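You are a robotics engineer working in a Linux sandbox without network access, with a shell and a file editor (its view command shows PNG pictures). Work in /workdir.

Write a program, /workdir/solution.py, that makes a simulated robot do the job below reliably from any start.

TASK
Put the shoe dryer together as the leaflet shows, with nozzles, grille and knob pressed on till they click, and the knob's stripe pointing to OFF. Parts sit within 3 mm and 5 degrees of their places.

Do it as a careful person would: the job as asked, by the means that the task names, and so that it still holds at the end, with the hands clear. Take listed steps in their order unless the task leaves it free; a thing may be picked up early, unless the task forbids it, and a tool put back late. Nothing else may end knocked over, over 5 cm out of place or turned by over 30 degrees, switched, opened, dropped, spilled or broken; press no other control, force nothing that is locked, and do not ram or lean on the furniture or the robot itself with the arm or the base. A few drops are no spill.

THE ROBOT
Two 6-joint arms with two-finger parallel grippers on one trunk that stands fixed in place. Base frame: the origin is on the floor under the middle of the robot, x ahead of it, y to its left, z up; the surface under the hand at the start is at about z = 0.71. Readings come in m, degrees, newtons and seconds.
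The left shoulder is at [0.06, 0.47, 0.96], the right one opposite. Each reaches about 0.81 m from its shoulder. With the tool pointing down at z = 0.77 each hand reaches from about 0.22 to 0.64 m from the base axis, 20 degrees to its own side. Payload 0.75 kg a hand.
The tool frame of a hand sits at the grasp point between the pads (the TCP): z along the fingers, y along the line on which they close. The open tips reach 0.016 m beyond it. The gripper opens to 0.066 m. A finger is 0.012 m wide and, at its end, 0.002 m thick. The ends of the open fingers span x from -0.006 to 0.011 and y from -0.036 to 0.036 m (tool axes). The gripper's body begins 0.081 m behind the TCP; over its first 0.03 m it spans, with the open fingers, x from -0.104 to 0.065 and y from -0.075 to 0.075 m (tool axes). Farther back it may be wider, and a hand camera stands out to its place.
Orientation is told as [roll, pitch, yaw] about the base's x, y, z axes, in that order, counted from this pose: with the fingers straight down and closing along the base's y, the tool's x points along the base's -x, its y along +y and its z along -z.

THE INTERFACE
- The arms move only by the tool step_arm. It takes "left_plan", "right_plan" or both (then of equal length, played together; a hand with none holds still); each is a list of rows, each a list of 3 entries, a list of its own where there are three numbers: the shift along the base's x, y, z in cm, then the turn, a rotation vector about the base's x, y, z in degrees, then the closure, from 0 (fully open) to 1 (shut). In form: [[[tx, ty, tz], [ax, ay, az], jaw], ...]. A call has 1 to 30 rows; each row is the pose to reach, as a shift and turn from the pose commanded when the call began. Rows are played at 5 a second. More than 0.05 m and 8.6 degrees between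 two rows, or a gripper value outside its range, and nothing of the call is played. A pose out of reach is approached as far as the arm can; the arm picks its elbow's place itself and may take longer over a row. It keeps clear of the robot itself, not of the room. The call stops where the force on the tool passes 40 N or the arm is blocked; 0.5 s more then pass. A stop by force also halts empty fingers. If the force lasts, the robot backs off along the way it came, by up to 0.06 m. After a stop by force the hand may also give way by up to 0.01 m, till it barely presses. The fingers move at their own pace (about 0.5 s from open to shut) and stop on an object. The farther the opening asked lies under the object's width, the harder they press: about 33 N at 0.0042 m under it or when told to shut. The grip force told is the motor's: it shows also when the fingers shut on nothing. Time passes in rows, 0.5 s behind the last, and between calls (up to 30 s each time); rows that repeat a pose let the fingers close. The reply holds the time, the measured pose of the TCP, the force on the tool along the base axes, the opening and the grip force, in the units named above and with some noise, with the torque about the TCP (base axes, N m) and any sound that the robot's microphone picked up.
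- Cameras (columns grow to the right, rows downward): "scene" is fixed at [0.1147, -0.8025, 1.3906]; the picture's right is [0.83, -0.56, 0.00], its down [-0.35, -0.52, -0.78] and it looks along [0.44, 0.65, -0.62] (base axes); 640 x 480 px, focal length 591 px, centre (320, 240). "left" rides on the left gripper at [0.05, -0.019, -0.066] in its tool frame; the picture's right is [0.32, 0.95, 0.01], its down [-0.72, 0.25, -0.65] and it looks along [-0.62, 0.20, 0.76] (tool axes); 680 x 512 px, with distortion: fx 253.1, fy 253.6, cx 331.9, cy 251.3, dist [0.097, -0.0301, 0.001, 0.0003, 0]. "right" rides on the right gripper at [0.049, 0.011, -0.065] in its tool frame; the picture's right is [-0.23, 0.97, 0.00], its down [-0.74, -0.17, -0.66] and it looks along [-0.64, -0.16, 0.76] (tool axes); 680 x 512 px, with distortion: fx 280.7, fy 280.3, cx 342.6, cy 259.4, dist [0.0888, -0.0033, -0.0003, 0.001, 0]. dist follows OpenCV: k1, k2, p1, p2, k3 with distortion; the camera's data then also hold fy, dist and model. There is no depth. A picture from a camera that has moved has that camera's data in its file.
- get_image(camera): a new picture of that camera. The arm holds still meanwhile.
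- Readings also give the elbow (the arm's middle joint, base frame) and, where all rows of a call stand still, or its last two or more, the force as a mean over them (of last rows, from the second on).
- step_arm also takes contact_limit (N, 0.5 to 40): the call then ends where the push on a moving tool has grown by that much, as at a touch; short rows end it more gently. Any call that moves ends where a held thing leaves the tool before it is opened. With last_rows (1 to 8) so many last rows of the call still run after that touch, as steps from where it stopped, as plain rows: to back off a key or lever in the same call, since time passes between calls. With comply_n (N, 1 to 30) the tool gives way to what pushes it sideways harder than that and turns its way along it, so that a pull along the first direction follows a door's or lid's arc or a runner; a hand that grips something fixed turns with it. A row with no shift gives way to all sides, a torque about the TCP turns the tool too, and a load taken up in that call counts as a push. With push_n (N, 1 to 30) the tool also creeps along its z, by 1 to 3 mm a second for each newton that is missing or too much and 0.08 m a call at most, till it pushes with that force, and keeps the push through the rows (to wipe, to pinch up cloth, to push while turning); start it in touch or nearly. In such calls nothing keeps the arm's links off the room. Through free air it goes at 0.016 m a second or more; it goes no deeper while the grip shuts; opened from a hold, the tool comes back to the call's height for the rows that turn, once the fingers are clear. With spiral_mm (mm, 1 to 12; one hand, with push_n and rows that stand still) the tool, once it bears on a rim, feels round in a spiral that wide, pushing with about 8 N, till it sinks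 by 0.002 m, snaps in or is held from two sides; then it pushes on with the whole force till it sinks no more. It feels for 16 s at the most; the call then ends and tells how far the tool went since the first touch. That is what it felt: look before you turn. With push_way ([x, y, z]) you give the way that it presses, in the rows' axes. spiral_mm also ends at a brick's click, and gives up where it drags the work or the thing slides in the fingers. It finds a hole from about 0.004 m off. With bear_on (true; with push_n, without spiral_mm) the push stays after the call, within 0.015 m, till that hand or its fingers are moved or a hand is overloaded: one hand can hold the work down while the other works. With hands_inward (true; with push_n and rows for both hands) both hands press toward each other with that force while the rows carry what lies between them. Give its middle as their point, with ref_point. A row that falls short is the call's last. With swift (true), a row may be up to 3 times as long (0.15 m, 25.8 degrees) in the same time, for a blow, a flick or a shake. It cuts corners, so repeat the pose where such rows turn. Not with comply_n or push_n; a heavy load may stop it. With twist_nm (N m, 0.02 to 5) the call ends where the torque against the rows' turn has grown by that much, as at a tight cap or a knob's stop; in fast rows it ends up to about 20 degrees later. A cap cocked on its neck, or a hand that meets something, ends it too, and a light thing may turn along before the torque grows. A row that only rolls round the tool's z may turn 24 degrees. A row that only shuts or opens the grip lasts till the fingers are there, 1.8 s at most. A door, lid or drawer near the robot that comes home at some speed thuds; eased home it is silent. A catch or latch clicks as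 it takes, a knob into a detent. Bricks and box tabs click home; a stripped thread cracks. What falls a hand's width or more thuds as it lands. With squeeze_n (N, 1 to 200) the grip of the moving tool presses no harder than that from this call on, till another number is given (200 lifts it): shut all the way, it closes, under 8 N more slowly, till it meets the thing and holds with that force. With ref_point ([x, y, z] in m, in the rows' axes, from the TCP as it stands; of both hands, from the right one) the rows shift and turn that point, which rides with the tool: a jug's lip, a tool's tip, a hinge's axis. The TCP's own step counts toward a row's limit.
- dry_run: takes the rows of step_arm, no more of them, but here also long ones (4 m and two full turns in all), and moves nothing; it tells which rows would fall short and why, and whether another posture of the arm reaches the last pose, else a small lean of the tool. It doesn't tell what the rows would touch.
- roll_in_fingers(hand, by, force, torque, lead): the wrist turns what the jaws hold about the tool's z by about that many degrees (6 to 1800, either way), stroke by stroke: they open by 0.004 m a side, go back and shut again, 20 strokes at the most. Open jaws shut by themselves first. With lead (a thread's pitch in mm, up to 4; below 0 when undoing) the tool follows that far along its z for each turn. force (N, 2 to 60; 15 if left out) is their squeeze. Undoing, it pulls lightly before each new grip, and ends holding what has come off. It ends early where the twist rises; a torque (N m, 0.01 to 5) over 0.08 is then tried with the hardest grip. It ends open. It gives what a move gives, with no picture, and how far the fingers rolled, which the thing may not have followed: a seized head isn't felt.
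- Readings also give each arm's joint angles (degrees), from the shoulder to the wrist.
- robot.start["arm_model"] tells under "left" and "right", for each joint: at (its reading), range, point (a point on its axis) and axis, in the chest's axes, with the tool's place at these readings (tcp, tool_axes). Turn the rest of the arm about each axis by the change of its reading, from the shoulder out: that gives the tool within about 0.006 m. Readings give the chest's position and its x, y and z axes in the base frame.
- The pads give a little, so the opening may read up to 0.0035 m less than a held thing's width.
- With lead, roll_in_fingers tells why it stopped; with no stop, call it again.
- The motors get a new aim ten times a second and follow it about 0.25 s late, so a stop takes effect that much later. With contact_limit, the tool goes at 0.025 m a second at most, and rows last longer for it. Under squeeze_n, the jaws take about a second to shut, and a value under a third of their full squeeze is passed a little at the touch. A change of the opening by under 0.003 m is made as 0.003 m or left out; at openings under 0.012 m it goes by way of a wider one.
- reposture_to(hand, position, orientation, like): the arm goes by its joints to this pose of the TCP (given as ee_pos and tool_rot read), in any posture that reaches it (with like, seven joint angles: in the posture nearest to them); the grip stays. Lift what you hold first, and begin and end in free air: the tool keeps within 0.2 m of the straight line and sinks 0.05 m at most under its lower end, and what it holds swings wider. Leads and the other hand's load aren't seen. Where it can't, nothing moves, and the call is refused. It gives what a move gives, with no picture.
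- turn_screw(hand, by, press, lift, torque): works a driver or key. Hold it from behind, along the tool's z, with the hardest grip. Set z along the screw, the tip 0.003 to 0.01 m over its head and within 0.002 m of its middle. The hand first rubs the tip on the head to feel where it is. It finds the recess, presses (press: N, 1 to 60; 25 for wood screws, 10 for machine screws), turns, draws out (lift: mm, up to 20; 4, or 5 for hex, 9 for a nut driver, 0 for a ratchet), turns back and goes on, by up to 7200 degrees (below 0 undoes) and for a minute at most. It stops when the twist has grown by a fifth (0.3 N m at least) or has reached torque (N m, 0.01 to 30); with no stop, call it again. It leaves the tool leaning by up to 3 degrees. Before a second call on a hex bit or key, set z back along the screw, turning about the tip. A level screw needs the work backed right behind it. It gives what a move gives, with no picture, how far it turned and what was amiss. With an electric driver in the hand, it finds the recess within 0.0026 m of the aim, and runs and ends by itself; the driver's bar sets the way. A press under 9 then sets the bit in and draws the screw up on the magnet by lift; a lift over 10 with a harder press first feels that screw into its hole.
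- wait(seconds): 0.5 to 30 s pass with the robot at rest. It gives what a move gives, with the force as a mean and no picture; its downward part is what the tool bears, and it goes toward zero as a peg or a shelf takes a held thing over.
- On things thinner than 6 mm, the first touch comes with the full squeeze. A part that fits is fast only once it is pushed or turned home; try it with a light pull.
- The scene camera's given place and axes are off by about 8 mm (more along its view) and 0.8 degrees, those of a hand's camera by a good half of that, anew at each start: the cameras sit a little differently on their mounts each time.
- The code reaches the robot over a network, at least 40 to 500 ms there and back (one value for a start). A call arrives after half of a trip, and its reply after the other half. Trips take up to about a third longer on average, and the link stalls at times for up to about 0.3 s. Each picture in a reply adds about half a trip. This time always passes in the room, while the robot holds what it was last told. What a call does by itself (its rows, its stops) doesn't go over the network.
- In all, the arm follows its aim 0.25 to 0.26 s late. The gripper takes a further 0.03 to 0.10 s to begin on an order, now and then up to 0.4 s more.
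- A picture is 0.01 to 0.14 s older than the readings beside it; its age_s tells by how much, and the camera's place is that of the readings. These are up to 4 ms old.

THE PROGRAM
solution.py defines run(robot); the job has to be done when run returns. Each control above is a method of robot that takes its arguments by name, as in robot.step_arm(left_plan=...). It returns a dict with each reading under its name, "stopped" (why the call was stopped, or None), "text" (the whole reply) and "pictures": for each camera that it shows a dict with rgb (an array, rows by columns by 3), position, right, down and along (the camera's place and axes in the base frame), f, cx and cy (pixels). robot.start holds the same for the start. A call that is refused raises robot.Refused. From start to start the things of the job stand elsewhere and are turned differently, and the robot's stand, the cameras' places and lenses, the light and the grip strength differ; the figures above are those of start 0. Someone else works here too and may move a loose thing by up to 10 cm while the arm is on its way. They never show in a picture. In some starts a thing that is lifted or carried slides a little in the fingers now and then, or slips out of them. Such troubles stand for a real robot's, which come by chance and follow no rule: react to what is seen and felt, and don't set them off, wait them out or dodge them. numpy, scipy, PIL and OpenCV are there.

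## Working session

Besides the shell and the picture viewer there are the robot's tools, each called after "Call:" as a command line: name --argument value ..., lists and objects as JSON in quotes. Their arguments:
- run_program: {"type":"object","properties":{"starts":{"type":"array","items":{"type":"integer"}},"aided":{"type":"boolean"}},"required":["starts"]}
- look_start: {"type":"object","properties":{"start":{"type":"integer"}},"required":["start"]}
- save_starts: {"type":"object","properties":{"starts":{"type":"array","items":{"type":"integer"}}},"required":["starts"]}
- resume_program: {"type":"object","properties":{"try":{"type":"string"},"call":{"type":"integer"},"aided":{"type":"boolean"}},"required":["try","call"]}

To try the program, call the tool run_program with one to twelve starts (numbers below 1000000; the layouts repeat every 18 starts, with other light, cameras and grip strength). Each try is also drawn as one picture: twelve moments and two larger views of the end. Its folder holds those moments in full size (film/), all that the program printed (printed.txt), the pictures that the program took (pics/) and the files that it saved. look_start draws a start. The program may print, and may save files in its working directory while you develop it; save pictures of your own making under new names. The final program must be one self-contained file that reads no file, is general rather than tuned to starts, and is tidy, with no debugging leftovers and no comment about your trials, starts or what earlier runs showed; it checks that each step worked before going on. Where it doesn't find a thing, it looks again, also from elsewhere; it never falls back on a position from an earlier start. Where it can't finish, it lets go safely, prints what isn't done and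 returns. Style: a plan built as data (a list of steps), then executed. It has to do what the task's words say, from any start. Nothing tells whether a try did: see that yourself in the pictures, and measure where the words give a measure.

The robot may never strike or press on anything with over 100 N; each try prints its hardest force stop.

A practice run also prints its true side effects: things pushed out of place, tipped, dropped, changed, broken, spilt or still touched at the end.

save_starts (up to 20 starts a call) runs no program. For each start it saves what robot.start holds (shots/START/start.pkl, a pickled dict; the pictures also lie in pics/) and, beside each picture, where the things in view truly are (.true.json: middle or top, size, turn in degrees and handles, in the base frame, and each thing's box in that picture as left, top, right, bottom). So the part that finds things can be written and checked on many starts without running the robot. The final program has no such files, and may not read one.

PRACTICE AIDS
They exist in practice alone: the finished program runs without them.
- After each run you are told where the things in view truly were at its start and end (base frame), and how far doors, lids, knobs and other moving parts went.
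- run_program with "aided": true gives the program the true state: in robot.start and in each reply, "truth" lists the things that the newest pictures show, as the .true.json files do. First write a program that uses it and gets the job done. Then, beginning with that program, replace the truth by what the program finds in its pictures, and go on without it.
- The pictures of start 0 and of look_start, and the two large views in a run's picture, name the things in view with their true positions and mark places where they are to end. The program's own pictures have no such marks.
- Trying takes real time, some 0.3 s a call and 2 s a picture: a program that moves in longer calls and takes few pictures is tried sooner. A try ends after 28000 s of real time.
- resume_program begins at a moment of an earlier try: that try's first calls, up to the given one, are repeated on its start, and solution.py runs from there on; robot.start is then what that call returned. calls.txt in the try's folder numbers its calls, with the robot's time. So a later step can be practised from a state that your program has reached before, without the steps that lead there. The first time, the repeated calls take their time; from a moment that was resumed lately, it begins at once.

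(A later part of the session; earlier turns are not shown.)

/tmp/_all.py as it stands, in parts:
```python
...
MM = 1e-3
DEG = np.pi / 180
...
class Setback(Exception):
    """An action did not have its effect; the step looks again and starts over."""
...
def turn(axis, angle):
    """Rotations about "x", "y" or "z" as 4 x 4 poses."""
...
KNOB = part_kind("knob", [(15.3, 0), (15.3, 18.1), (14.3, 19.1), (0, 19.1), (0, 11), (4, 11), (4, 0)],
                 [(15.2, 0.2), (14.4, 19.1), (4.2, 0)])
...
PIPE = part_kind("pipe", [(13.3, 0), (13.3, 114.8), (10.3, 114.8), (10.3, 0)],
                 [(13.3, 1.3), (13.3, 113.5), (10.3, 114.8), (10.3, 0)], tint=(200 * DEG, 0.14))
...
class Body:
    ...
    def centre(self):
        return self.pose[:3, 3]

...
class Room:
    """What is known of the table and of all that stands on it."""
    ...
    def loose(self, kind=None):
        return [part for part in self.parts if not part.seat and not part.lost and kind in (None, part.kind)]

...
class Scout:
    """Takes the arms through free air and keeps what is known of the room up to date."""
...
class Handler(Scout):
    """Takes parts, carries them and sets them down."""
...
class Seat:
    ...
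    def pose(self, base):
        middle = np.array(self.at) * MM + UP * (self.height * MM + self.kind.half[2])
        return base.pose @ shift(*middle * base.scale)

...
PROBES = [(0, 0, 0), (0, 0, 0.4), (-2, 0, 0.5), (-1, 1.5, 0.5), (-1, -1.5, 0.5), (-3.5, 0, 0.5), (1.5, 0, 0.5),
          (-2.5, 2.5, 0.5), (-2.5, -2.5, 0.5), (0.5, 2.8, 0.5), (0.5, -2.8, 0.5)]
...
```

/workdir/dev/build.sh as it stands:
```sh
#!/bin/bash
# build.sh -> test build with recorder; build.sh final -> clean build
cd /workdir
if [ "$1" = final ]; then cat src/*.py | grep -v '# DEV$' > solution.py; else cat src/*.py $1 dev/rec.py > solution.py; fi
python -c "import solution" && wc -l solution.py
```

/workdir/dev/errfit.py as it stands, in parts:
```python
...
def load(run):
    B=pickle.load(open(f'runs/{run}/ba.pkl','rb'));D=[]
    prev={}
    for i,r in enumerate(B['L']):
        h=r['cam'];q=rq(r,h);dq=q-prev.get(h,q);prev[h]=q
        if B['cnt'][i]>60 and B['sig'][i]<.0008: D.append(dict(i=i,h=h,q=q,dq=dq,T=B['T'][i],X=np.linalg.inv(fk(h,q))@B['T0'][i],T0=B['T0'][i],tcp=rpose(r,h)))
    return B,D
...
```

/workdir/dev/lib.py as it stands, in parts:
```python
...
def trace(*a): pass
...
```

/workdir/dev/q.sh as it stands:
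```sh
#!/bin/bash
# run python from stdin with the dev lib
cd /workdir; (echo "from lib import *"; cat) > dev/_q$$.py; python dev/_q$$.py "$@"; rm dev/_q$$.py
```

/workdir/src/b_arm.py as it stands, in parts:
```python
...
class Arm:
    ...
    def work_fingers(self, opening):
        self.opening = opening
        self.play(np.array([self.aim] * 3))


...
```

```bash
cd /workdir
grep -h SETBACK runs/01[1-4]_*/log.txt | sed 's/^[0-9]* //' | sort | uniq -c | sort -rn | head -20; grep -l -E "left the tool|slipped" runs/01[0-4]_*/log.txt runs/01[0-4]_*/printed.txt; grep -c SLID runs/014*/log.txt
```

```text
     27 SETBACK a pose was out of the right arm's reach
     18 SETBACK the grille is not where it was expected
     18 SETBACK no cartridge within reach was found
     16 SETBACK the nozzle does not sit right
      8 SETBACK the pipe is not where it was expected
      8 SETBACK stopped in row 4 (left hand): the force on the tool passed its limit at 40 N (the readings are from after the stop); the commanded pose is now the measured one
      7 SETBACK no filter within reach was found
      6 SETBACK the fingers did not get round the nozzle
      4 SETBACK the nozzle is not where it was expected
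      3 SETBACK stopped in row 3 (left hand): the force on the tool passed its limit at 41 N (the readings are from after the stop); the commanded pose is now the measured one
      3 SETBACK a pose was out of the left arm's reach
      2 SETBACK2 stopped in row 10 (right hand): the arm was blocked; the commanded pose is now the measured one
      2 SETBACK the drip cup is no longer where it was
      2 SETBACK the cartridge does not find its seat
      1 SETBACK2 stopped in row 6 (right hand): the force on the tool passed its limit at 40 N (the readings are from after the stop); the commanded pose is now the measured one
      1 SETBACK2 stopped in row 5 (right hand): the arm was blocked; the commanded pose is now the measured one
      1 SETBACK the pictures of the base don't agree
      1 SETBACK the nozzle does not find its seat
      1 SETBACK the knob is not where it was expected
      1 SETBACK the fingers did not close on the filter
runs/010_start9/log.txt
runs/014_start101/log.txt:2
runs/014_start102/log.txt:2
runs/014_start103/log.txt:1
runs/014_start22/log.txt:0
runs/014_start25/log.txt:3
runs/014_start30/log.txt:1
runs/014_start36/log.txt:0
runs/014_start38/log.txt:3
runs/014_start40/log.txt:1
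runs/014_start46/log.txt:0
runs/014_start50/log.txt:1
runs/014_start53/log.txt:1
```

```bash
cd /workdir && grep -n -B8 -A4 -E "left the tool|slipped" runs/010_start9/log.txt | cut -c1-220; grep -h SLID runs/014*/log.txt
```

```text
406-577 settle [-1.12 -1.18 -1.98] 0.50 [-0.01 -0.01  0.27  0.04  0.13 -0.35]
407-578 down [1.04 1.62 9.76] [ 0.87 -0.41 -0.28] F [1.10 0.30 7.50] w 35.60 []
408-579 press 4 [0.86 0.57 6.44] [ 0.60 -0.40 -0.39] F [ 5.13  4.80 14.88] w 35.60 []
409-580 press 8 [-1.42 -1.30  5.62] [ 0.23  0.09 -0.44] F [-1.38 -2.72 15.15] w 35.60 []
410-581 press 12 [-3.08 -2.49  4.00] [-0.19  0.51 -0.13] F [ 1.35 -0.17 16.58] w 35.60 []
411-582 press 16 [-4.23 -3.63  1.89] [-0.48  0.78 -0.23] F [ 5.28  4.59 20.14] w 35.60 ['heard: snap']
412-583 press 20 [-5.48 -4.60  0.98] [-0.63  1.06 -0.39] F [ 7.34  6.39 25.57] w 35.60 []
413-584 press 25 [-7.97 -7.26 -3.25] [-1.35  1.76 -0.49] F [ 7.91  6.30 24.46] w 35.60 []
414:585 SETBACK the right arm stopped: stopped in row 6 (right hand): the held thing left the tool; the commanded pose is now the measured one ['stopped in row 6 (right hand): the held thing left the tool; the commanded 
415-587 ==== nozzle left lean 0.00 cost 2.94 relay
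416-587 route (np.float64(0.0), 2) (np.float64(0.0), 2)
417-588 route (np.float64(0.0), 0) (np.float64(0.0), 0)
418-590 seen [ 0.14 -0.09 -0.23] 0.80 0.52 78
384 inhand [29.23  0.00 36.70] 0.46 0.53 0.43 [-0.19 -0.03 -1.59] 5.80 26.40 SLID
395 inhand [30.05 -0.04 37.59] 0.59 0.70 0.66 [ 0.11 -0.17  1.94] 0.85 26.40 SLID
123 inhand [ 2.60  0.00 16.59] 0.47 0.56 0.47 [-0.52  0.17  0.06] 3.00 39.10 SLID
670 inhand [ 3.35 -0.19  7.65] 0.50 0.61 0.63 [ 0.48 -0.26  0.32] 4.82 35.20 SLID
431 inhand [15.46 -0.26 46.71] 0.49 0.66 0.66 [-0.13 -0.27 -3.64] 0.35 26.20 SLID
85 inhand [ 3.76  0.00 18.52] 0.41 0.55 0.51 [ 0.85 -0.00 -1.78] 1.04 13.80 SLID
128 inhand [ 3.67  0.07 16.42] 0.55 0.65 0.64 [ 0.02 -0.27 -0.19] 3.32 37.80 SLID
157 inhand [ 2.17  0.00 14.56] 0.47 0.55 0.55 [ 0.16 -0.45 -0.45] 0.91 28.80 SLID
156 inhand [ 3.51  0.00 13.81] 0.38 0.47 0.48 [-0.06  0.47  0.73] 3.09 29.80 SLID
124 inhand [ 1.72  0.00 18.00] 0.55 0.66 0.68 [-0.27 -0.35 -0.49] 2.55 37.70 SLID
503 inhand [16.14  0.00 46.26] 0.52 0.60 0.61 [0.94 0.82 0.70] 0.41 24.70 SLID
548 inhand [-0.73  0.03  7.80] 0.53 0.63 0.65 [ 0.02 -0.30  2.26] 0.16 33.80 SLID
465 inhand [23.96  0.00 42.37] 0.41 0.73 0.74 [2.08 0.01 2.02] 1.09 26.20 SLID
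123 inhand [ 4.37  0.00 16.78] 0.45 0.59 0.59 [ 0.45 -0.54 -0.66] 2.70 38.80 SLID
639 inhand [ 5.42 -0.09  7.41] 0.40 0.52 0.42 [ 0.10 -0.75 -3.14] 3.12 35.00 SLID
```

```bash
cd /workdir && cat > dev/x_trouble.py <<'E'

# ---- dev only: provoke the rare branches
_X={}
def _drop(arm,why):
    load,arm.load=arm.load,None
    trace("XDROP",why,load.kind.name,load.centre*100)
    arm.work_fingers(arm.width+7*MM);arm.work_fingers(0);arm.load=load
    raise Setback("xdrop "+why+" "+load.kind.name)
_take,_over,_slide,_survey,_run0=Handler.take,Handler.bring_over,Room.base_slide,Scout.survey,run
def take(self,part,grip):
    _take(self,part,grip);_X['n']+=1
    if _X['drops'].get(_X['n'])=='lift': _drop(grip.arm,'lift')
def over(self,arm,goal,height):
    how=_X['drops'].pop(_X['n'],None)
    if arm.load.kind is KNOB and _X['knob']: goal=goal@turn('z',_X['knob']*DEG)
    if how=='carry':
        mid=goal.copy();mid[:2,3]=(goal[:2,3]+2*arm.load.centre[:2])/3;mid[2,3]=arm.load.centre[2]+.03
        try: _over(self,arm,mid,0)
        except Setback: pass
        _drop(arm,how)
    goal=_over(self,arm,goal,height)
    if how=='hover': _drop(arm,how)
    return goal
def slide(self,arms):
    if _X['n']==_X['draw']:
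        _X['draw']=-1;return np.array([-.025,.01,0])
    return _slide(self,arms)
def survey(self):
    _survey(self)
    if _X['flip']:
        p=self.room.loose(PIPE)[0];p.pose=p.pose@turn('x',np.pi)
Handler.take,Handler.bring_over,Room.base_slide,Scout.survey=take,over,slide,survey
def run(robot):
    rng=np.random.default_rng(int(abs(robot.start['left_ee_pos'][0])*1e4+abs(robot.start['right_ee_pos'][1])*1e7))
    _X.update(n=0,knob=float(rng.choice([0,0,6,-25,40])),draw=int(rng.choice([-1,-1,0,6])),flip=rng.random()<.2,
              drops={int(k):str(rng.choice(['lift','carry','hover'])) for k in rng.choice(np.arange(1,18),3,replace=False)})
    trace("XPLAN",_X);_run0(robot)
E
bash dev/build.sh dev/x_trouble.py
```

```text
2054 solution.py
```

Call:
run_program --starts '[46,40,55,56,57,59,60,61,62,63]' --aided true

```text
start 46: the program ran to its end; ended at 2439 s after 1142 calls; force stops 0; side effects: none; picture: runs/016_start46/film.png
truly, at the start (base frame, m): shoe dryer middle [0.435, -0.114, 0.748], turned -93.0 degrees; drip cup middle [0.35, 0.264, 0.723], turned 159.0 degrees; air pipe middle [0.522, 0.195, 0.772], turned -140.0 degrees; drip cup middle [0.447, 0.11, 0.723], turned -93.0 degrees; air pipe middle [0.527, 0.124, 0.772], turned 134.0 degrees; drip cup middle [0.371, -0.382, 0.723], turned 41.0 degrees; air pipe middle [0.559, -0.323, 0.772], turned -45.0 degrees; drip cup middle [0.446, -0.45, 0.723], turned 77.0 degrees; air pipe middle [0.53, -0.428, 0.772], turned 11.0 degrees; air filter middle [0.481, 0.247, 0.723], turned 19.0 degrees; scent cartridge middle [0.39, -0.267, 0.733], turned 126.0 degrees; air nozzle middle [0.424, 0.319, 0.724], turned -180.0 degrees; air nozzle middle [0.568, 0.093,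 0.732], turned -104.0 degrees; air nozzle middle [0.226, -0.265, 0.724], turned 29.0 degrees; air nozzle middle [0.228, -0.437, 0.724], turned 91.0 degrees; filter grille middle [0.304, 0.117, 0.725], turned -93.0 degrees
truly, at the end (base frame, m): shoe dryer middle [0.435, -0.114, 0.748], turned -93.0 degrees; drip cup middle [0.476, -0.086, 0.771], turned -30.0 degrees; air pipe middle [0.476, -0.086, 0.821], turned -94.0 degrees; drip cup middle [0.479, -0.026, 0.771], turned -176.0 degrees; air pipe middle [0.479, -0.025, 0.821], turned 145.0 degrees; drip cup middle [0.469, -0.207, 0.771], turned 72.0 degrees; air pipe middle [0.47, -0.206, 0.821], turned -30.0 degrees; drip cup middle [0.472, -0.145, 0.771], turned 55.0 degrees; air pipe middle [0.473, -0.146, 0.821], turned 140.0 degrees; air filter middle [0.4, -0.039, 0.771], turned -66.0 degrees; scent cartridge middle [0.396, -0.112, 0.782], turned -93.0 degrees; air nozzle middle [0.476, -0.086, 0.889], turned 169.0 degrees; air nozzle middle [0.479, -0.025, 0.889], turned 85.0 degrees; air nozzle middle [0.47, -0.207, 0.889], turned -73.0 degrees; air nozzle middle [0.473, -0.146, 0.889], turned -84.0 degrees; filter grille middle [0.4, -0.039, 0.773], turned -156.0 degrees
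Setback: xdrop carry filter
Setback: xdrop carry drip cup
Setback: xdrop carry drip cup
Setback: the drip cup is no longer where it was
Setback: no drip cup within reach was found
Setback: a nozzle does not click on this end of its pipe
The shoe dryer is assembled.
cpu 296 s, calls 1142

start 40: the program ran to its end; ended at 4487 s after 1699 calls; force stops 0; side effects: dryer cup was dropped, not set down; picture: runs/016_start40/film.png
truly, at the start (base frame, m): shoe dryer middle [0.556, -0.096, 0.75], turned -84.0 degrees; drip cup middle [0.432, 0.281, 0.725], turned 179.0 degrees; air pipe middle [0.599, 0.275, 0.775], turned -97.0 degrees; drip cup middle [0.531, 0.125, 0.725], turned -84.0 degrees; air pipe middle [0.627, 0.14, 0.775], turned -151.0 degrees; drip cup middle [0.604, -0.329, 0.725], turned 8.0 degrees; air pipe middle [0.662, -0.321, 0.775], turned 32.0 degrees; drip cup middle [0.435, -0.265, 0.725], turned -121.0 degrees; air pipe middle [0.652, -0.435, 0.775], turned 86.0 degrees; air filter middle [0.419, 0.193, 0.725], turned -130.0 degrees; scent cartridge middle [0.443, -0.35, 0.735], turned 51.0 degrees; air nozzle middle [0.317, 0.315, 0.726], turned -171.0 degrees; air nozzle middle [0.563, 0.335, 0.726], turned 87.0 degrees; air nozzle middle [0.597, -0.424, 0.734], turned -50.0 degrees; air nozzle middle [0.529, -0.434, 0.739], turned 8.0 degrees; filter grille middle [0.396, 0.11, 0.727], turned -84.0 degrees
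truly, at the end (base frame, m): shoe dryer middle [0.543, -0.097, 0.75], turned -85.0 degrees; drip cup middle [0.575, -0.003, 0.773], turned 30.0 degrees; air pipe middle [0.599, 0.276, 0.775], turned -97.0 degrees; drip cup middle [0.439, -0.101, 0.734], turned -106.0 degrees; air pipe middle [0.627, 0.14, 0.775], turned -151.0 degrees; drip cup middle [0.584, -0.125, 0.773], turned 103.0 degrees; air pipe middle [0.662, -0.321, 0.775], turned 32.0 degrees; drip cup middle [0.58, -0.063, 0.773], turned -25.0 degrees; air pipe middle [0.652, -0.435, 0.775], turned 86.0 degrees; air filter middle [0.497, -0.027, 0.774], turned 82.0 degrees; scent cartridge middle [0.503, -0.1, 0.785], turned -86.0 degrees; air nozzle middle [0.317, 0.315, 0.726], turned -171.0 degrees; air nozzle middle [0.564, 0.331, 0.726], turned 75.0 degrees; air nozzle middle [0.6, -0.421, 0.734], turned 40.0 degrees; air nozzle middle [0.529, -0.434, 0.739], turned 8.0 degrees; filter grille middle [0.497, -0.026, 0.776], turned -141.0 degrees
Setback: the drip cup is no longer where it was
Setback: xdrop lift drip cup
Setback: xdrop carry drip cup
Setback: the drip cup is no longer where it was
Setback: the drip cup is no longer where it was
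Setback: the fingers did not get round the drip cup
Setback: the fingers did not get round the drip cup
Setback: the fingers did not get round the drip cup
Setback: the fingers did not get round the drip cup
Setback: the fingers did not get round the drip cup
Setback: the drip cup is no longer where it was
Setback: the fingers did not get round the drip cup
Setback: a pose was out of the left arm's reach
Setback: the fingers did not get round the drip cup
Setback: the fingers did not get round the drip cup
Setback: the fingers did not get round the drip cup
Setback: the fingers did not get round the drip cup
Setback: the fingers did not close on the drip cup
Setback: no drip cup within reach was found
Not done: drip cups round the sockets; air pipes into the sockets; nozzles onto the pipes
cpu 382 s, calls 1699

start 55: the program ran to its end; ended at 3106 s after 1058 calls; force stops 0; side effects: none; picture: runs/016_start55/film.png
truly, at the start (base frame, m): shoe dryer middle [0.47, 0.004, 0.746], turned -88.0 degrees; drip cup middle [0.46, 0.356, 0.722], turned -60.0 degrees; air pipe middle [0.534, 0.363, 0.77], turned -117.0 degrees; drip cup middle [0.462, 0.23, 0.722], turned -88.0 degrees; air pipe middle [0.526, 0.208, 0.77], turned 97.0 degrees; drip cup middle [0.491, -0.17, 0.722], turned -173.0 degrees; air pipe middle [0.543, -0.219, 0.77], turned 87.0 degrees; drip cup middle [0.448, -0.243, 0.722], turned 22.0 degrees; air pipe middle [0.58, -0.294, 0.77], turned -121.0 degrees; air filter middle [0.455, 0.415, 0.719], turned 34.0 degrees; scent cartridge middle [0.363, -0.29, 0.732], turned 120.0 degrees; air nozzle middle [0.327, 0.453, 0.723], turned -44.0 degrees; air nozzle middle [0.392, 0.228, 0.736], turned -88.0 degrees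; air nozzle middle [0.342, -0.128, 0.723], turned -9.0 degrees; air nozzle middle [0.366, -0.353, 0.731], turned -146.0 degrees; filter grille middle [0.328, 0.225, 0.724], turned -88.0 degrees
truly, at the end (base frame, m): shoe dryer middle [0.451, 0.014, 0.746], turned -87.0 degrees; drip cup middle [0.485, 0.104, 0.769], turned 143.0 degrees; air pipe middle [0.485, 0.104, 0.817], turned -144.0 degrees; drip cup middle [0.488, 0.045, 0.769], turned -155.0 degrees; air pipe middle [0.451, 0.146, 0.719], turned 93.0 degrees; drip cup middle [0.491, -0.013, 0.769], turned -131.0 degrees; air pipe middle [0.491, -0.013, 0.817], turned 88.0 degrees; drip cup middle [0.494, -0.071, 0.769], turned -25.0 degrees; air pipe middle [0.493, -0.072, 0.817], turned -102.0 degrees; air filter middle [0.41, 0.084, 0.769], turned -42.0 degrees; scent cartridge middle [0.413, 0.012, 0.779], turned 93.0 degrees; air nozzle middle [0.327, 0.453, 0.723], turned -44.0 degrees; air nozzle middle [0.392, 0.228, 0.736], turned -88.0 degrees; air nozzle middle [0.342, -0.128, 0.723], turned -9.0 degrees; air nozzle middle [0.368, -0.356, 0.731], turned -56.0 degrees; filter grille middle [0.41, 0.084, 0.771], turned -106.0 degrees
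Setback: xdrop lift drip cup
Setback: xdrop carry pipe
Setback: no pipe within reach was found
Setback: no pipe within reach was found
Setback: no pipe within reach was found
Setback: no pipe within reach was found
Setback: no pipe within reach was found
Setback: no pipe within reach was found
Setback: no pipe within reach was found
Setback: no pipe within reach was found
Setback: no pipe within reach was found
Setback: no pipe within reach was found
Setback: no pipe within reach was found
Setback: no pipe within reach was found
Setback: no pipe within reach was found
Setback: no pipe within reach was found
Setback: no pipe within reach was found
Setback: no pipe within reach was found
Setback: no pipe within reach was found
Setback: no pipe within reach was found
Setback: no pipe within reach was found
Setback: no pipe within reach was found
Setback: no pipe within reach was found
Setback: no pipe within reach was found
Setback: no pipe within reach was found
Setback: no pipe within reach was found
Setback: no pipe within reach was found
Not done: air pipes into the sockets; nozzles onto the pipes
cpu 379 s, calls 1058

start 56: the program ran to its end; ended at 2781 s after 1081 calls; force stops 0; side effects: dryer scent on the floor; picture: runs/016_start56/film.png
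truly, at the start (base frame, m): shoe dryer middle [0.515, -0.08, 0.753], turned -86.0 degrees; drip cup middle [0.468, 0.257, 0.729], turned -69.0 degrees; air pipe middle [0.567, 0.286, 0.776], turned 53.0 degrees; drip cup middle [0.499, 0.147, 0.729], turned -86.0 degrees; air pipe middle [0.583, 0.164, 0.776], turned 134.0 degrees; drip cup middle [0.463, -0.325, 0.729], turned -115.0 degrees; air pipe middle [0.608, -0.299, 0.776], turned -118.0 degrees; drip cup middle [0.337, -0.214, 0.721], turned -80.0 degrees; air pipe middle [0.638, -0.38, 0.776], turned 148.0 degrees; air filter middle [0.4, 0.218, 0.729], turned -166.0 degrees; scent cartridge middle [0.356, -0.37, 0.735], turned -164.0 degrees; air nozzle middle [0.405, 0.294, 0.738], turned -171.0 degrees; air nozzle middle [0.428, 0.142, 0.743], turned -86.0 degrees; air nozzle middle [0.479, -0.225, 0.73], turned -7.0 degrees; air nozzle middle [0.454, -0.419, 0.738], turned 0.0 degrees; filter grille middle [0.362, 0.137, 0.731], turned -86.0 degrees
truly, at the end (base frame, m): shoe dryer middle [0.502, -0.081, 0.753], turned -87.0 degrees; drip cup middle [0.468, 0.257, 0.729], turned -69.0 degrees; air pipe middle [0.567, 0.286, 0.776], turned 53.0 degrees; drip cup middle [0.499, 0.147, 0.729], turned -86.0 degrees; air pipe middle [0.583, 0.164, 0.776], turned 134.0 degrees; drip cup middle [0.463, -0.325, 0.729], turned -115.0 degrees; air pipe middle [0.608, -0.299, 0.776], turned -118.0 degrees; drip cup middle [0.337, -0.214, 0.721], turned -80.0 degrees; air pipe middle [0.638, -0.38, 0.776], turned 148.0 degrees; air filter middle [0.4, 0.218, 0.729], turned -166.0 degrees; air nozzle middle [0.405, 0.294, 0.738], turned -171.0 degrees; air nozzle middle [0.428, 0.142, 0.743], turned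 -86.0 degrees; air nozzle middle [0.479, -0.225, 0.73], turned -7.0 degrees; air nozzle middle [0.454, -0.419, 0.738], turned 0.0 degrees; filter grille middle [0.362, 0.137, 0.731], turned -86.0 degrees; timer knob middle [0.334, -0.281, 0.722], turned -172.0 degrees
Setback: xdrop lift cartridge
Setback: no cartridge within reach was found
Setback: no cartridge within reach was found
Setback: no cartridge within reach was found
Setback: no cartridge within reach was found
Setback: no cartridge within reach was found
Setback: no cartridge within reach was found
Setback: no cartridge within reach was found
Setback: no cartridge within reach was found
Setback: no cartridge within reach was found
Setback: no cartridge within reach was found
Not done: scent cartridge into its slot; air filter into its well; knob onto its shaft; knob's stripe to OFF; grille over the filter; drip cups round the sockets; air pipes into the sockets; nozzles onto the pipes
cpu 535 s, calls 1081

start 57: the program ran to its end; ended at 1824 s after 849 calls; force stops 0; side effects: none; picture: runs/016_start57/film.png
truly, at the start (base frame, m): shoe dryer middle [0.478, -0.035, 0.745], turned -89.0 degrees; drip cup middle [0.426, 0.271, 0.719], turned 23.0 degrees; air pipe middle [0.573, 0.303, 0.769], turned 153.0 degrees; drip cup middle [0.475, 0.188, 0.719], turned -89.0 degrees; air pipe middle [0.554, 0.2, 0.769], turned -129.0 degrees; drip cup middle [0.298, -0.208, 0.716], turned -164.0 degrees; air pipe middle [0.581, -0.265, 0.769], turned 89.0 degrees; drip cup middle [0.507, -0.345, 0.719], turned 64.0 degrees; air pipe middle [0.58, -0.376, 0.769], turned 164.0 degrees; air filter middle [0.332, 0.263, 0.719], turned -153.0 degrees; scent cartridge middle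 [0.277, -0.348, 0.71], turned 135.0 degrees; air nozzle middle [0.304, 0.334, 0.729], turned -153.0 degrees; air nozzle middle [0.401, 0.187, 0.734], turned -89.0 degrees; air nozzle middle [0.331, -0.292, 0.729], turned -5.0 degrees; air nozzle middle [0.408, -0.348, 0.729], turned -8.0 degrees; filter grille middle [0.334, 0.186, 0.721], turned -89.0 degrees
truly, at the end (base frame, m): shoe dryer middle [0.468, -0.036, 0.745], turned -90.0 degrees; drip cup middle [0.508, -0.006, 0.768], turned 118.0 degrees; air pipe middle [0.482, 0.148, 0.726], turned 48.0 degrees; drip cup middle [0.508, 0.055, 0.768], turned -160.0 degrees; air pipe middle [0.508, -0.005, 0.819], turned -117.0 degrees; drip cup middle [0.507, -0.067, 0.768], turned 73.0 degrees; air pipe middle [0.508, -0.066, 0.819], turned 109.0 degrees; drip cup middle [0.509, -0.127, 0.768], turned 97.0 degrees; air pipe middle [0.508, -0.127, 0.819], turned 51.0 degrees; air filter middle [0.429, 0.037, 0.769], turned 83.0 degrees; scent cartridge middle [0.43, -0.035, 0.779], turned 90.0 degrees; air nozzle middle [0.508, -0.005, 0.887], turned 169.0 degrees; air nozzle middle [0.428, 0.191, 0.729], turned -130.0 degrees; air nozzle middle [0.508, -0.127, 0.887], turned 129.0 degrees; air nozzle middle [0.508, -0.066, 0.887], turned 174.0 degrees; filter grille middle [0.429, 0.038, 0.771], turned -163.0 degrees
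Setback: xdrop lift drip cup
Setback: xdrop carry pipe
Setback: xdrop carry nozzle
Setback: the nozzle does not sit right
The shoe dryer is assembled.
cpu 186 s, calls 849

start 59: the program ran to its end; ended at 600 s after 283 calls; force stops 0; side effects: dryer knob is still touched; picture: runs/016_start59/film.png
truly, at the start (base frame, m): shoe dryer middle [0.497, -0.068, 0.757], turned -94.0 degrees; drip cup middle [0.396, 0.254, 0.733], turned -172.0 degrees; air pipe middle [0.618, 0.237, 0.782], turned -86.0 degrees; drip cup middle [0.514, 0.158, 0.733], turned -94.0 degrees; air pipe middle [0.591, 0.166, 0.782], turned 117.0 degrees; drip cup middle [0.287, -0.349, 0.733], turned 173.0 degrees; air pipe middle [0.545, -0.301, 0.782], turned -10.0 degrees; drip cup middle [0.416, -0.393, 0.733], turned 66.0 degrees; air pipe middle [0.532, -0.375, 0.782], turned -163.0 degrees; air filter middle [0.329, 0.327, 0.729], turned -167.0 degrees; scent cartridge middle [0.295, -0.219, 0.743], turned -101.0 degrees; air nozzle middle [0.431, 0.414, 0.734], turned -157.0 degrees; air nozzle middle [0.438, 0.164, 0.747], turned -94.0 degrees; air nozzle middle [0.443, -0.242, 0.742], turned -168.0 degrees; air nozzle middle [0.358, -0.354, 0.747], turned -96.0 degrees; filter grille middle [0.368, 0.169, 0.735], turned -94.0 degrees
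truly, at the end (base frame, m): shoe dryer middle [0.497, -0.068, 0.757], turned -94.0 degrees; drip cup middle [0.396, 0.254, 0.733], turned -172.0 degrees; air pipe middle [0.618, 0.237, 0.782], turned -86.0 degrees; drip cup middle [0.514, 0.158, 0.733], turned -94.0 degrees; air pipe middle [0.591, 0.166, 0.782], turned 117.0 degrees; drip cup middle [0.287, -0.349, 0.733], turned 173.0 degrees; air pipe middle [0.545, -0.301, 0.782], turned -10.0 degrees; drip cup middle [0.416, -0.393, 0.733], turned 66.0 degrees; air pipe middle [0.532, -0.375, 0.782], turned -163.0 degrees; air filter middle [0.463, 0.006, 0.781], turned -60.0 degrees; scent cartridge middle [0.458, -0.066, 0.791], turned 86.0 degrees; air nozzle middle [0.431, 0.414, 0.734], turned -157.0 degrees; air nozzle middle [0.438, 0.164, 0.747], turned -94.0 degrees; air nozzle middle [0.444, -0.246, 0.742], turned -78.0 degrees; air nozzle middle [0.358, -0.354, 0.747], turned -96.0 degrees; filter grille middle [0.368, 0.169, 0.735], turned -94.0 degrees
Setback: the knob can't be set down as it is held
Setback: xdrop carry knob
Setback: the knob can't be set down as it is held
Setback: the knob can't be set down as it is held
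Setback: the knob can't be set down as it is held
Setback: the knob can't be set down as it is held
Setback: the knob can't be set down as it is held
Setback: the knob can't be set down as it is held
Setback: the knob can't be set down as it is held
Setback: the knob can't be set down as it is held
Setback: the knob can't be set down as it is held
The hands could not be taken clear.
Not done: knob onto its shaft; knob's stripe to OFF; grille over the filter; drip cups round the sockets; air pipes into the sockets; nozzles onto the pipes
cpu 107 s, calls 283

start 60: the program ran to its end; ended at 7513 s after 3088 calls; force stops 0; side effects: dryer cup was dropped, not set down; picture: runs/016_start60/film.png
truly, at the start (base frame, m): shoe dryer middle [0.459, -0.177, 0.75], turned -96.0 degrees; drip cup middle [0.478, 0.211, 0.724], turned -82.0 degrees; air pipe middle [0.555, 0.14, 0.774], turned 73.0 degrees; drip cup middle [0.48, 0.048, 0.724], turned -96.0 degrees; air pipe middle [0.558, 0.022, 0.774], turned -149.0 degrees; drip cup middle [0.271, -0.287, 0.716], turned -19.0 degrees; air pipe middle [0.508, -0.394, 0.774], turned -174.0 degrees; drip cup middle [0.46, -0.493, 0.724], turned -62.0 degrees; air pipe middle [0.525, -0.504, 0.774], turned 90.0 degrees; air filter middle [0.309, 0.197, 0.72], turned -56.0 degrees; scent cartridge middle [0.238, -0.413, 0.722], turned 7.0 degrees; air nozzle middle [0.344, 0.314, 0.726], turned -165.0 degrees; air nozzle middle [0.411, 0.055, 0.739], turned -96.0 degrees; air nozzle middle [0.392, -0.456, 0.734], turned -176.0 degrees; air nozzle middle [0.306, -0.459, 0.734], turned 157.0 degrees; filter grille middle [0.347, 0.061, 0.726], turned -96.0 degrees
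truly, at the end (base frame, m): shoe dryer middle [0.446, -0.176, 0.75], turned -96.0 degrees; drip cup middle [0.494, -0.088, 0.773], turned -65.0 degrees; air pipe middle [0.555, 0.14, 0.774], turned 73.0 degrees; drip cup middle [0.317, -0.035, 0.733], turned -55.0 degrees; air pipe middle [0.558, 0.022, 0.774], turned -149.0 degrees; drip cup middle [0.482, -0.211, 0.773], turned 5.0 degrees; air pipe middle [0.508, -0.394, 0.774], turned -174.0 degrees; drip cup middle [0.477, -0.273, 0.773], turned 53.0 degrees; air pipe middle [0.525, -0.504, 0.774], turned 90.0 degrees; air filter middle [0.415, -0.098, 0.774], turned 13.0 degrees; scent cartridge middle [0.407, -0.172, 0.784], turned 84.0 degrees; air nozzle middle [0.344, 0.314, 0.726], turned -165.0 degrees; air nozzle middle [0.411, 0.055, 0.739], turned -96.0 degrees; air nozzle middle [0.392, -0.452, 0.733], turned 94.0 degrees; air nozzle middle [0.307, -0.456, 0.733], turned 68.0 degrees; filter grille middle [0.414, -0.097, 0.776], turned 172.0 degrees
Setback: xdrop lift grille
Setback: xdrop hover drip cup
Setback: xdrop carry drip cup
Setback: no drip cup within reach was found
Setback: no drip cup within reach was found
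Setback: no drip cup within reach was found
Setback: no drip cup within reach was found
Setback: no drip cup within reach was found
Setback: no drip cup within reach was found
Setback: no drip cup within reach was found
Setback: no drip cup within reach was found
Setback: no drip cup within reach was found
Setback: no drip cup within reach was found
Setback: no drip cup within reach was found
Setback: no drip cup within reach was found
Setback: no drip cup within reach was found
Setback: no drip cup within reach was found
Setback: no drip cup within reach was found
Setback: no drip cup within reach was found
Setback: no drip cup within reach was found
Setback: no drip cup within reach was found
Setback: no drip cup within reach was found
Setback: no drip cup within reach was found
Setback: no drip cup within reach was found
Setback: no drip cup within reach was found
Not done: drip cups round the sockets; air pipes into the sockets; nozzles onto the pipes
cpu 766 s, calls 3088

start 61: the program ran to its end; ended at 1325 s after 477 calls; force stops 0; side effects: none; picture: runs/016_start61/film.png
truly, at the start (base frame, m): shoe dryer middle [0.474, -0.06, 0.745], turned -87.0 degrees; drip cup middle [0.287, 0.388, 0.713], turned -64.0 degrees; air pipe middle [0.523, 0.272, 0.768], turned 29.0 degrees; drip cup middle [0.461, 0.166, 0.72], turned -87.0 degrees; air pipe middle [0.548, 0.181, 0.768], turned -166.0 degrees; drip cup middle [0.446, -0.231, 0.72], turned -173.0 degrees; air pipe middle [0.582, -0.269, 0.768], turned 44.0 degrees; drip cup middle [0.509, -0.376, 0.72], turned -80.0 degrees; air pipe middle [0.561, -0.41, 0.768], turned -33.0 degrees; air filter middle [0.407, 0.396, 0.713], turned -76.0 degrees; scent cartridge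 middle [0.44, -0.349, 0.731], turned 177.0 degrees; air nozzle middle [0.315, 0.235, 0.73], turned 74.0 degrees; air nozzle middle [0.392, 0.163, 0.734], turned -87.0 degrees; air nozzle middle [0.359, -0.267, 0.73], turned -86.0 degrees; air nozzle middle [0.301, -0.277, 0.722], turned 180.0 degrees; filter grille middle [0.329, 0.159, 0.723], turned -87.0 degrees
truly, at the end (base frame, m): shoe dryer middle [0.462, -0.061, 0.745], turned -88.0 degrees; drip cup middle [0.287, 0.388, 0.713], turned -64.0 degrees; air pipe middle [0.523, 0.272, 0.768], turned 29.0 degrees; drip cup middle [0.461, 0.166, 0.72], turned -87.0 degrees; air pipe middle [0.548, 0.181, 0.768], turned -166.0 degrees; drip cup middle [0.446, -0.231, 0.72], turned -173.0 degrees; air pipe middle [0.582, -0.269, 0.768], turned 44.0 degrees; drip cup middle [0.509, -0.376, 0.72], turned -80.0 degrees; air pipe middle [0.561, -0.41, 0.768], turned -33.0 degrees; air filter middle [0.422, 0.008, 0.768], turned -29.0 degrees; scent cartridge middle [0.424, -0.063, 0.778], turned -88.0 degrees; air nozzle middle [0.315, 0.235, 0.73], turned 74.0 degrees; air nozzle middle [0.392, 0.163, 0.734], turned -87.0 degrees; air nozzle middle [0.361, -0.268, 0.73], turned -26.0 degrees; air nozzle middle [0.301, -0.277, 0.722], turned 180.0 degrees; filter grille middle [0.329, 0.159, 0.723], turned -87.0 degrees
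Setback: xdrop hover knob
Setback: the right arm can't take that pose
Setback: the fingers did not close on the knob
Setback: no knob within reach was found
Setback: the fingers did not close on the knob
Setback: no knob within reach was found
Setback: the fingers did not close on the knob
Setback: no knob within reach was found
Setback: the right arm can't take that pose
Setback: the fingers did not close on the knob
Setback: the fingers did not close on the knob
Not done: knob onto its shaft; knob's stripe to OFF; grille over the filter; drip cups round the sockets; air pipes into the sockets; nozzles onto the pipes
cpu 193 s, calls 477

start 62: the program ran to its end; ended at 6853 s after 2820 calls; force stops 0; side effects: none; picture: runs/016_start62/film.png
truly, at the start (base frame, m): shoe dryer middle [0.544, -0.097, 0.753], turned -87.0 degrees; drip cup middle [0.529, 0.274, 0.727], turned -69.0 degrees; air pipe middle [0.605, 0.234, 0.778], turned 74.0 degrees; drip cup middle [0.532, 0.131, 0.727], turned -87.0 degrees; air pipe middle [0.626, 0.159, 0.778], turned 11.0 degrees; drip cup middle [0.585, -0.324, 0.727], turned 4.0 degrees; air pipe middle [0.671, -0.329, 0.778], turned 47.0 degrees; drip cup middle [0.558, -0.427, 0.727], turned 180.0 degrees; air pipe middle [0.656, -0.438, 0.778], turned 109.0 degrees; air filter middle [0.427, 0.184, 0.728], turned 18.0 degrees; scent cartridge middle [0.361, -0.377, 0.73], turned -54.0 degrees; air nozzle middle [0.476, 0.344, 0.73], turned -168.0 degrees; air nozzle middle [0.457, 0.127, 0.742], turned -87.0 degrees; air nozzle middle [0.489, -0.363, 0.737], turned 141.0 degrees; air nozzle middle [0.545, -0.246, 0.736], turned 121.0 degrees; filter grille middle [0.388, 0.123, 0.73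], turned -87.0 degrees
truly, at the end (base frame, m): shoe dryer middle [0.544, -0.097, 0.753], turned -87.0 degrees; drip cup middle [0.579, -0.004, 0.777], turned -172.0 degrees; air pipe middle [0.605, 0.234, 0.778], turned 74.0 degrees; drip cup middle [0.582, -0.064, 0.777], turned -55.0 degrees; air pipe middle [0.626, 0.159, 0.778], turned 11.0 degrees; drip cup middle [0.619, -0.134, 0.794], turned 88.0 degrees; air pipe middle [0.671, -0.329, 0.778], turned 47.0 degrees; drip cup middle [0.589, -0.185, 0.777], turned -51.0 degrees; air pipe middle [0.656, -0.438, 0.778], turned 109.0 degrees; air filter middle [0.501, -0.025, 0.777], turned 85.0 degrees; scent cartridge middle [0.504, -0.099, 0.788], turned -87.0 degrees; air nozzle middle [0.476, 0.344, 0.73], turned -168.0 degrees; air nozzle middle [0.457, 0.127, 0.742], turned -87.0 degrees; air nozzle middle [0.487, -0.366, 0.737], turned -134.0 degrees; air nozzle middle [0.543, -0.246, 0.736], turned 145.0 degrees; filter grille middle [0.501, -0.025, 0.779], turned -155.0 degrees
Setback: xdrop hover drip cup
Setback: no drip cup within reach was found
Setback: no drip cup within reach was found
Setback: no drip cup within reach was found
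Setback: no drip cup within reach was found
Setback: no drip cup within reach was found
Setback: no drip cup within reach was found
Setback: no drip cup within reach was found
Setback: no drip cup within reach was found
Setback: no drip cup within reach was found
Setback: no drip cup within reach was found
Setback: no drip cup within reach was found
Setback: no drip cup within reach was found
Setback: no drip cup within reach was found
Setback: no drip cup within reach was found
Setback: no drip cup within reach was found
Setback: no drip cup within reach was found
Setback: no drip cup within reach was found
Setback: no drip cup within reach was found
Setback: no drip cup within reach was found
Setback: no drip cup within reach was found
Setback: no drip cup within reach was found
Setback: no drip cup within reach was found
Setback: no drip cup within reach was found
Not done: drip cups round the sockets; air pipes into the sockets; nozzles onto the pipes
cpu 695 s, calls 2820

start 63: the program ran to its end; ended at 2054 s after 796 calls; force stops 0; side effects: none; picture: runs/016_start63/film.png
truly, at the start (base frame, m): shoe dryer middle [0.47, 0.063, 0.761], turned -84.0 degrees; drip cup middle [0.4, 0.447, 0.735], turned 19.0 degrees; air pipe middle [0.492, 0.4, 0.785], turned -32.0 degrees; drip cup middle [0.446, 0.29, 0.735], turned -84.0 degrees; air pipe middle [0.51, 0.315, 0.785], turned -80.0 degrees; drip cup middle [0.477, -0.15, 0.735], turned 117.0 degrees; air pipe middle [0.565, -0.125, 0.785], turned 30.0 degrees; drip cup middle [0.534, -0.229, 0.735], turned 65.0 degrees; air pipe middle [0.594, -0.212, 0.785], turned 155.0 degrees; air filter middle [0.315, 0.339, 0.736], turned 156.0 degrees; scent cartridge middle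 [0.387, -0.263, 0.746], turned -102.0 degrees; air nozzle middle [0.262, 0.451, 0.74], turned 129.0 degrees; air nozzle middle [0.377, 0.283, 0.75], turned -84.0 degrees; air nozzle middle [0.387, -0.13, 0.745], turned 103.0 degrees; air nozzle middle [0.44, -0.236, 0.75], turned 57.0 degrees; filter grille middle [0.314, 0.277, 0.738], turned -84.0 degrees
truly, at the end (base frame, m): shoe dryer middle [0.47, 0.063, 0.761], turned -84.0 degrees; drip cup middle [0.506, 0.096, 0.785], turned 42.0 degrees; air pipe middle [0.506, 0.096, 0.834], turned -56.0 degrees; drip cup middle [0.5, 0.156, 0.785], turned -63.0 degrees; air pipe middle [0.5, 0.157, 0.834], turned -98.0 degrees; drip cup middle [0.517, -0.024, 0.785], turned -96.0 degrees; air pipe middle [0.518, -0.023, 0.834], turned 57.0 degrees; drip cup middle [0.511, 0.036, 0.785], turned 41.0 degrees; air pipe middle [0.512, 0.037, 0.834], turned 140.0 degrees; air filter middle [0.423, 0.132, 0.785], turned 165.0 degrees; scent cartridge middle [0.431, 0.059, 0.795], turned -84.0 degrees; air nozzle middle [0.506, 0.096, 0.902], turned -172.0 degrees; air nozzle middle [0.5, 0.157, 0.902], turned -159.0 degrees; air nozzle middle [0.512, 0.037, 0.902], turned -87.0 degrees; air nozzle middle [0.518, -0.023, 0.902], turned -112.0 degrees; filter grille middle [0.424, 0.132, 0.787], turned -108.0 degrees
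Setback: xdrop carry drip cup
Setback: xdrop lift drip cup
Setback: xdrop carry nozzle
The shoe dryer is assembled.
cpu 208 s, calls 796
```

```bash
cd /workdir
cat dev/t_inhand.py; python dev/t_inhand.py runs/016_* 2>&1 | cut -c1-250 | head -60
```

```text
from lib import *
NM={'cartridge':'scent cartridge','filter':'air filter','grille':'filter grille','drip cup':'drip cup','pipe':'air pipe','nozzle':'air nozzle'}
for run in sys.argv[1:]:
    run=os.path.basename(run);r=Run(run);rows=[]
    slid={int(l.split()[0]) for l in open(f'runs/{run}/log.txt') if 'SLID' in l}
    closed=[int(l.split()[0]) for l in open(f'runs/{run}/log.txt') if ' closed ' in l]
    for c,tag,a in r.K:
        if tag!='inhand' or a[0] not in NM: continue
        arm=r.arms[r.R[c][1]['camera']];j=c
        while 'time_s' not in r.R[j][2]: j-=1
        arm.read(r.R[j][2]);P=arm.tool@a[1]
        T=[t for t in r.R[c][2]['truth'] if t['name']==NM[a[0]]]
        if not T: continue
        t=min(T,key=lambda t:length(t['centre']-P[:3,3]));rows.append((c,a[0],P,np.array(t['centre']),t['tilt']))
    A=np.array([np.r_[x[2][:3,3],1] for x in rows]);B=np.array([x[3] for x in rows]);w=np.ones(len(A))
    for _ in range(5):
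        M=np.linalg.lstsq(A*w[:,None],B*w[:,None],rcond=None)[0];E=(A@M-B)*1e3;w=1/np.maximum(1,length(E))
    print(run,'rms',np.sqrt((E**2).mean(0)))
    for x,e in zip(rows,E):
        tl=np.arccos(abs(x[2][2,2]))/DEG;tt=min(x[4],180-x[4])
        if length(e)>1.8 or abs(tl-tt)>2.2 or x[0] in slid: print('   ',x[0],x[1],'+%d'%(x[0]-max(c for c in closed if c<x[0])),e,'tilt %.0f true %d'%(tl,tt),'SLID'*(x[0] in slid))
016_start40 rms [ 0.36  0.56  0.48]
016_start46 rms [ 0.42  0.53  0.53]
    91 cartridge +7 [-0.01  0.34 -1.84] tilt 1 true 1 SLID
016_start55 rms [ 0.39  0.22  0.42]
    141 filter +2 [-0.76  0.49 -0.02] tilt 14 true 15 SLID
    420 pipe +2 [ 0.06  0.22  0.47] tilt 0 true 1 SLID
    532 pipe +2 [ 0.47 -0.35 -0.02] tilt 0 true 0 SLID
016_start56 rms [ 0.00  0.00  0.00]
016_start57 rms [ 0.40  0.34  0.43]
    446 pipe +2 [-0.04 -0.40 -0.14] tilt 1 true 1 SLID
    523 pipe +7 [-0.06 -0.42 -0.70] tilt 1 true 1 SLID
016_start59 rms [ 0.00  0.00  0.00]
016_start60 rms [ 0.42  0.34  0.49]
    89 cartridge +2 [-0.11  0.01 -0.05] tilt 88 true 90 SLID
    172 filter +6 [-0.26 -0.42  0.23] tilt 0 true 3 
016_start61 rms [ 0.00  0.00  0.00]
    103 cartridge +2 [-0.00  0.00  0.00] tilt 1 true 0 SLID
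016_start62 rms [ 0.31  0.48  0.37]
    195 grille +6 [-0.41 -0.45  0.14] tilt 1 true 1 SLID
016_start63 rms [ 0.44  0.43  0.47]
```

```bash
cd /workdir && grep -v -E "rated|settle" runs/016_start57/log.txt | awk '/XDROP carry nozzle/{p=1} p' | cut -c1-170 | tail -n +1 | awk '{a[NR]=$0} /does not sit/{k=NR} END{for(i=k-32;i<=NR&&i<k+45;i++)print a[i]}'
```

```text
744 push 2 [-0.19  0.10  8.59] [-2.4, -1.4, 6.8] 
745 push 4 [-0.22  0.32  7.76] [-2.5, -2.2, 8.8] 
746 push 9 [0.15 0.76 5.31] [-0.5, 1.1, 11.9] 
747 push 14 [0.11 0.78 4.45] [0.6, 1.2, 17.8] 
748 push 18 [0.07 1.01 3.51] [-1.5, 1.0, 21.3] 
749 push 3 [0.12 0.70 3.55] [-1.9, -3.0, 8.4] 
750 push 22 [-0.33  0.58 -0.33] [-1.9, -1.1, 23.9] snap
751 push 0 [-0.39  0.49  0.19] [0.1, 0.8, 1.2] snap
758 dryer 0.11 0.62 817
758 RESULT nozzle [0.10 0.36 0.13] 0.56 0.58 [0.07 0.56 0.42]
758 ==== nozzle left lean 24.00 cost 0.38 seat
763 examined [-0.21 -0.13  0.53] 2.62 0.37 0.54 107
765 seen [-0.38 -0.10 -0.04] 0.26 0.62 88
767 seen [-0.06 -0.02 -0.33] 0.17 0.56 118
769 seen [-0.29 -0.07 -0.01] 0.13 0.57 131
770 closed 36.00 37.34
772 inhand [1.93 0.00 5.76] 0.67 0.69 0.69 [ 0.15 -0.11  0.03] 0.25 36.00 
774 dryer 0.69 0.69 269
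776 inhand [1.84 0.17 5.77] 0.65 0.66 0.57 [-0.02 -0.14 -0.12] 0.21 36.00 
782 dip 0 [ 2.24 -2.50  0.58]
783 push 2 [ 2.00 -1.90 13.30] [-0.9, 1.3, 7.5] 
784 push 6 [-0.61 -0.10  6.85] [-5.6, 4.7, 7.7] 
785 push 4 [-0.24 -0.20  6.75] [-4.0, 4.3, 8.5] 
786 push 9 [ 1.56 -2.09  5.91] [1.9, -1.4, 16.1] 
787 push 14 [ 1.49 -2.06  5.91] [7.2, -6.0, 22.8] 
788 push 18 [ 1.47 -1.99  5.91] [0.5, -0.1, 25.0] 
789 push 3 [ 1.39 -2.06  5.80] [-2.3, 1.6, 11.9] 
790 push 22 [ 0.45 -0.83  5.78] [-4.1, 3.6, 25.9] 
791 push 26 [ 1.29 -1.39  5.30] [-1.7, 1.9, 31.6] 
792 push 0 [ 0.33 -0.43  6.55] [-7.5, 7.5, -3.0] 
799 dryer 0.82 0.67 742
799 RESULT nozzle [3.28 5.46 8.50] 0.30 0.65 [3.28 5.46 8.50]
799 SETBACK the nozzle does not sit right
810 dryer 0.36 0.65 1999
810 ==== nozzle left lean 30.00 cost 0.37 seat
816 examined [0.14 0.52 0.97] 0.54 8.67 0.62 140
818 seen [-0.35 -0.18 -0.15] 0.45 0.69 95
820 seen [ 0.24  0.07 -0.14] 0.27 0.65 112
823 seen [-0.56  0.16 -0.12] 0.15 0.64 134
824 closed 35.70 37.34
826 inhand [0.54 0.00 7.04] 0.65 0.66 0.67 [ 0.52 -0.63  0.71] 0.12 35.70 
828 dryer 0.33 0.64 235
830 inhand [-0.47 -0.11  6.66] 0.70 0.72 0.73 [-0.07  0.26 -0.67] 0.36 35.70 
833 dip 0 [ 5.53 -5.53 17.15]
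834 push 2 [ 1.32 -1.29 29.31] [-7.0, 6.3, 5.1] 
835 push 6 [ 1.13 -1.31 29.20] [-2.5, 2.1, 10.5] 
837 inhand [0.07 0.05 7.13] 0.68 0.73 0.73 [-0.01 -0.16 -0.31] 1.09 35.70 
840 dip 0.40 [ 4.93 -4.48 14.05]
842 push 0 [-0.07 -0.02 27.22] [-1.7, 2.7, -0.9] snap
848 dryer 0.99 0.62 463
848 RESULT nozzle [ 0.06 -0.14  0.04] 0.02 0.04 [ 5.49  5.00 12.59]
```

```bash
cd /workdir && awk '$1>=774 && $1<=784' runs/016_start57/log.txt; dev/q.sh <<'E'
r=Run('016_start57')
for c in (772,774,776,795,797,799):
    n,kw,rep=r.R[c]
    if n!='get_image': continue
    print(c,[(t['name'][4:],t['centre'],t['tilt']) for t in rep['truth'] if t['name'] in('air nozzle','air pipe') and abs(t['centre'][1]-.055)<.02])
for c in range(776,793): print(c,r.R[c][0],r.R[c][2].get('left_wrist_force'),r.R[c][2].get('left_gripper_width'))
E
```

```text
774 dryer 0.69 0.69 269
776 inhand [1.84 0.17 5.77] 0.65 0.66 0.57 [-0.02 -0.14 -0.12] 0.21 36.00 
777 settle [ 0.65 -1.01 -0.49] [ 0.08  0.30 -0.46 -0.18  0.16  0.32]
778 settle [ 0.80 -1.31 -0.17] [ 0.07  0.20 -0.27 -0.11 -0.12  0.37]
779 settle [-0.01 -0.71 -1.39] [ 0.07  0.26 -0.23 -0.10  0.07  0.37]
780 settle [-0.01 -0.71 -1.29] [ 0.07  0.26 -0.24 -0.10  0.09  0.37]
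781 settle [-0.01 -0.71 -1.29] [ 0.07  0.26 -0.24 -0.10  0.09  0.37]
782 dip 0 [ 2.24 -2.50  0.58]
783 push 2 [ 2.00 -1.90 13.30] [-0.9, 1.3, 7.5] 
784 push 6 [-0.61 -0.10  6.85] [-5.6, 4.7, 7.7] 
772 [('pipe', [0.507, 0.056, 0.819], 0)]
774 [('pipe', [0.507, 0.056, 0.819], 0), ('nozzle', [0.508, 0.056, 0.94], 1)]
776 [('pipe', [0.507, 0.056, 0.819], 0), ('nozzle', [0.509, 0.055, 0.913], 1)]
799 [('pipe', [0.507, 0.056, 0.819], 0), ('nozzle', [0.51, 0.053, 0.893], 9)]
776 get_image None None
777 step_arm [0.4, -0.1, 1.3] 0.036
778 step_arm [10.3, -10.2, -1.1] 0.036
779 step_arm [10.5, -10.2, -0.5] 0.036
780 step_arm [9.6, -9.1, -0.9] 0.036
781 step_arm [7.9, -6.7, -1.4] 0.036
782 step_arm [3.7, -3.6, 9.2] 0.036
783 step_arm [-0.9, 1.3, 7.5] 0.036
784 step_arm [-5.6, 4.7, 7.7] 0.036
785 step_arm [-4.0, 4.3, 8.5] 0.036
786 step_arm [1.9, -1.4, 16.1] 0.036
787 step_arm [7.2, -6.0, 22.8] 0.036
788 step_arm [0.5, -0.1, 25.0] 0.036
789 step_arm [-2.3, 1.6, 11.9] 0.036
790 step_arm [-4.1, 3.6, 25.9] 0.036
791 step_arm [-1.7, 1.9, 31.6] 0.036
792 step_arm [-7.5, 7.5, -3.0] 0.036
```

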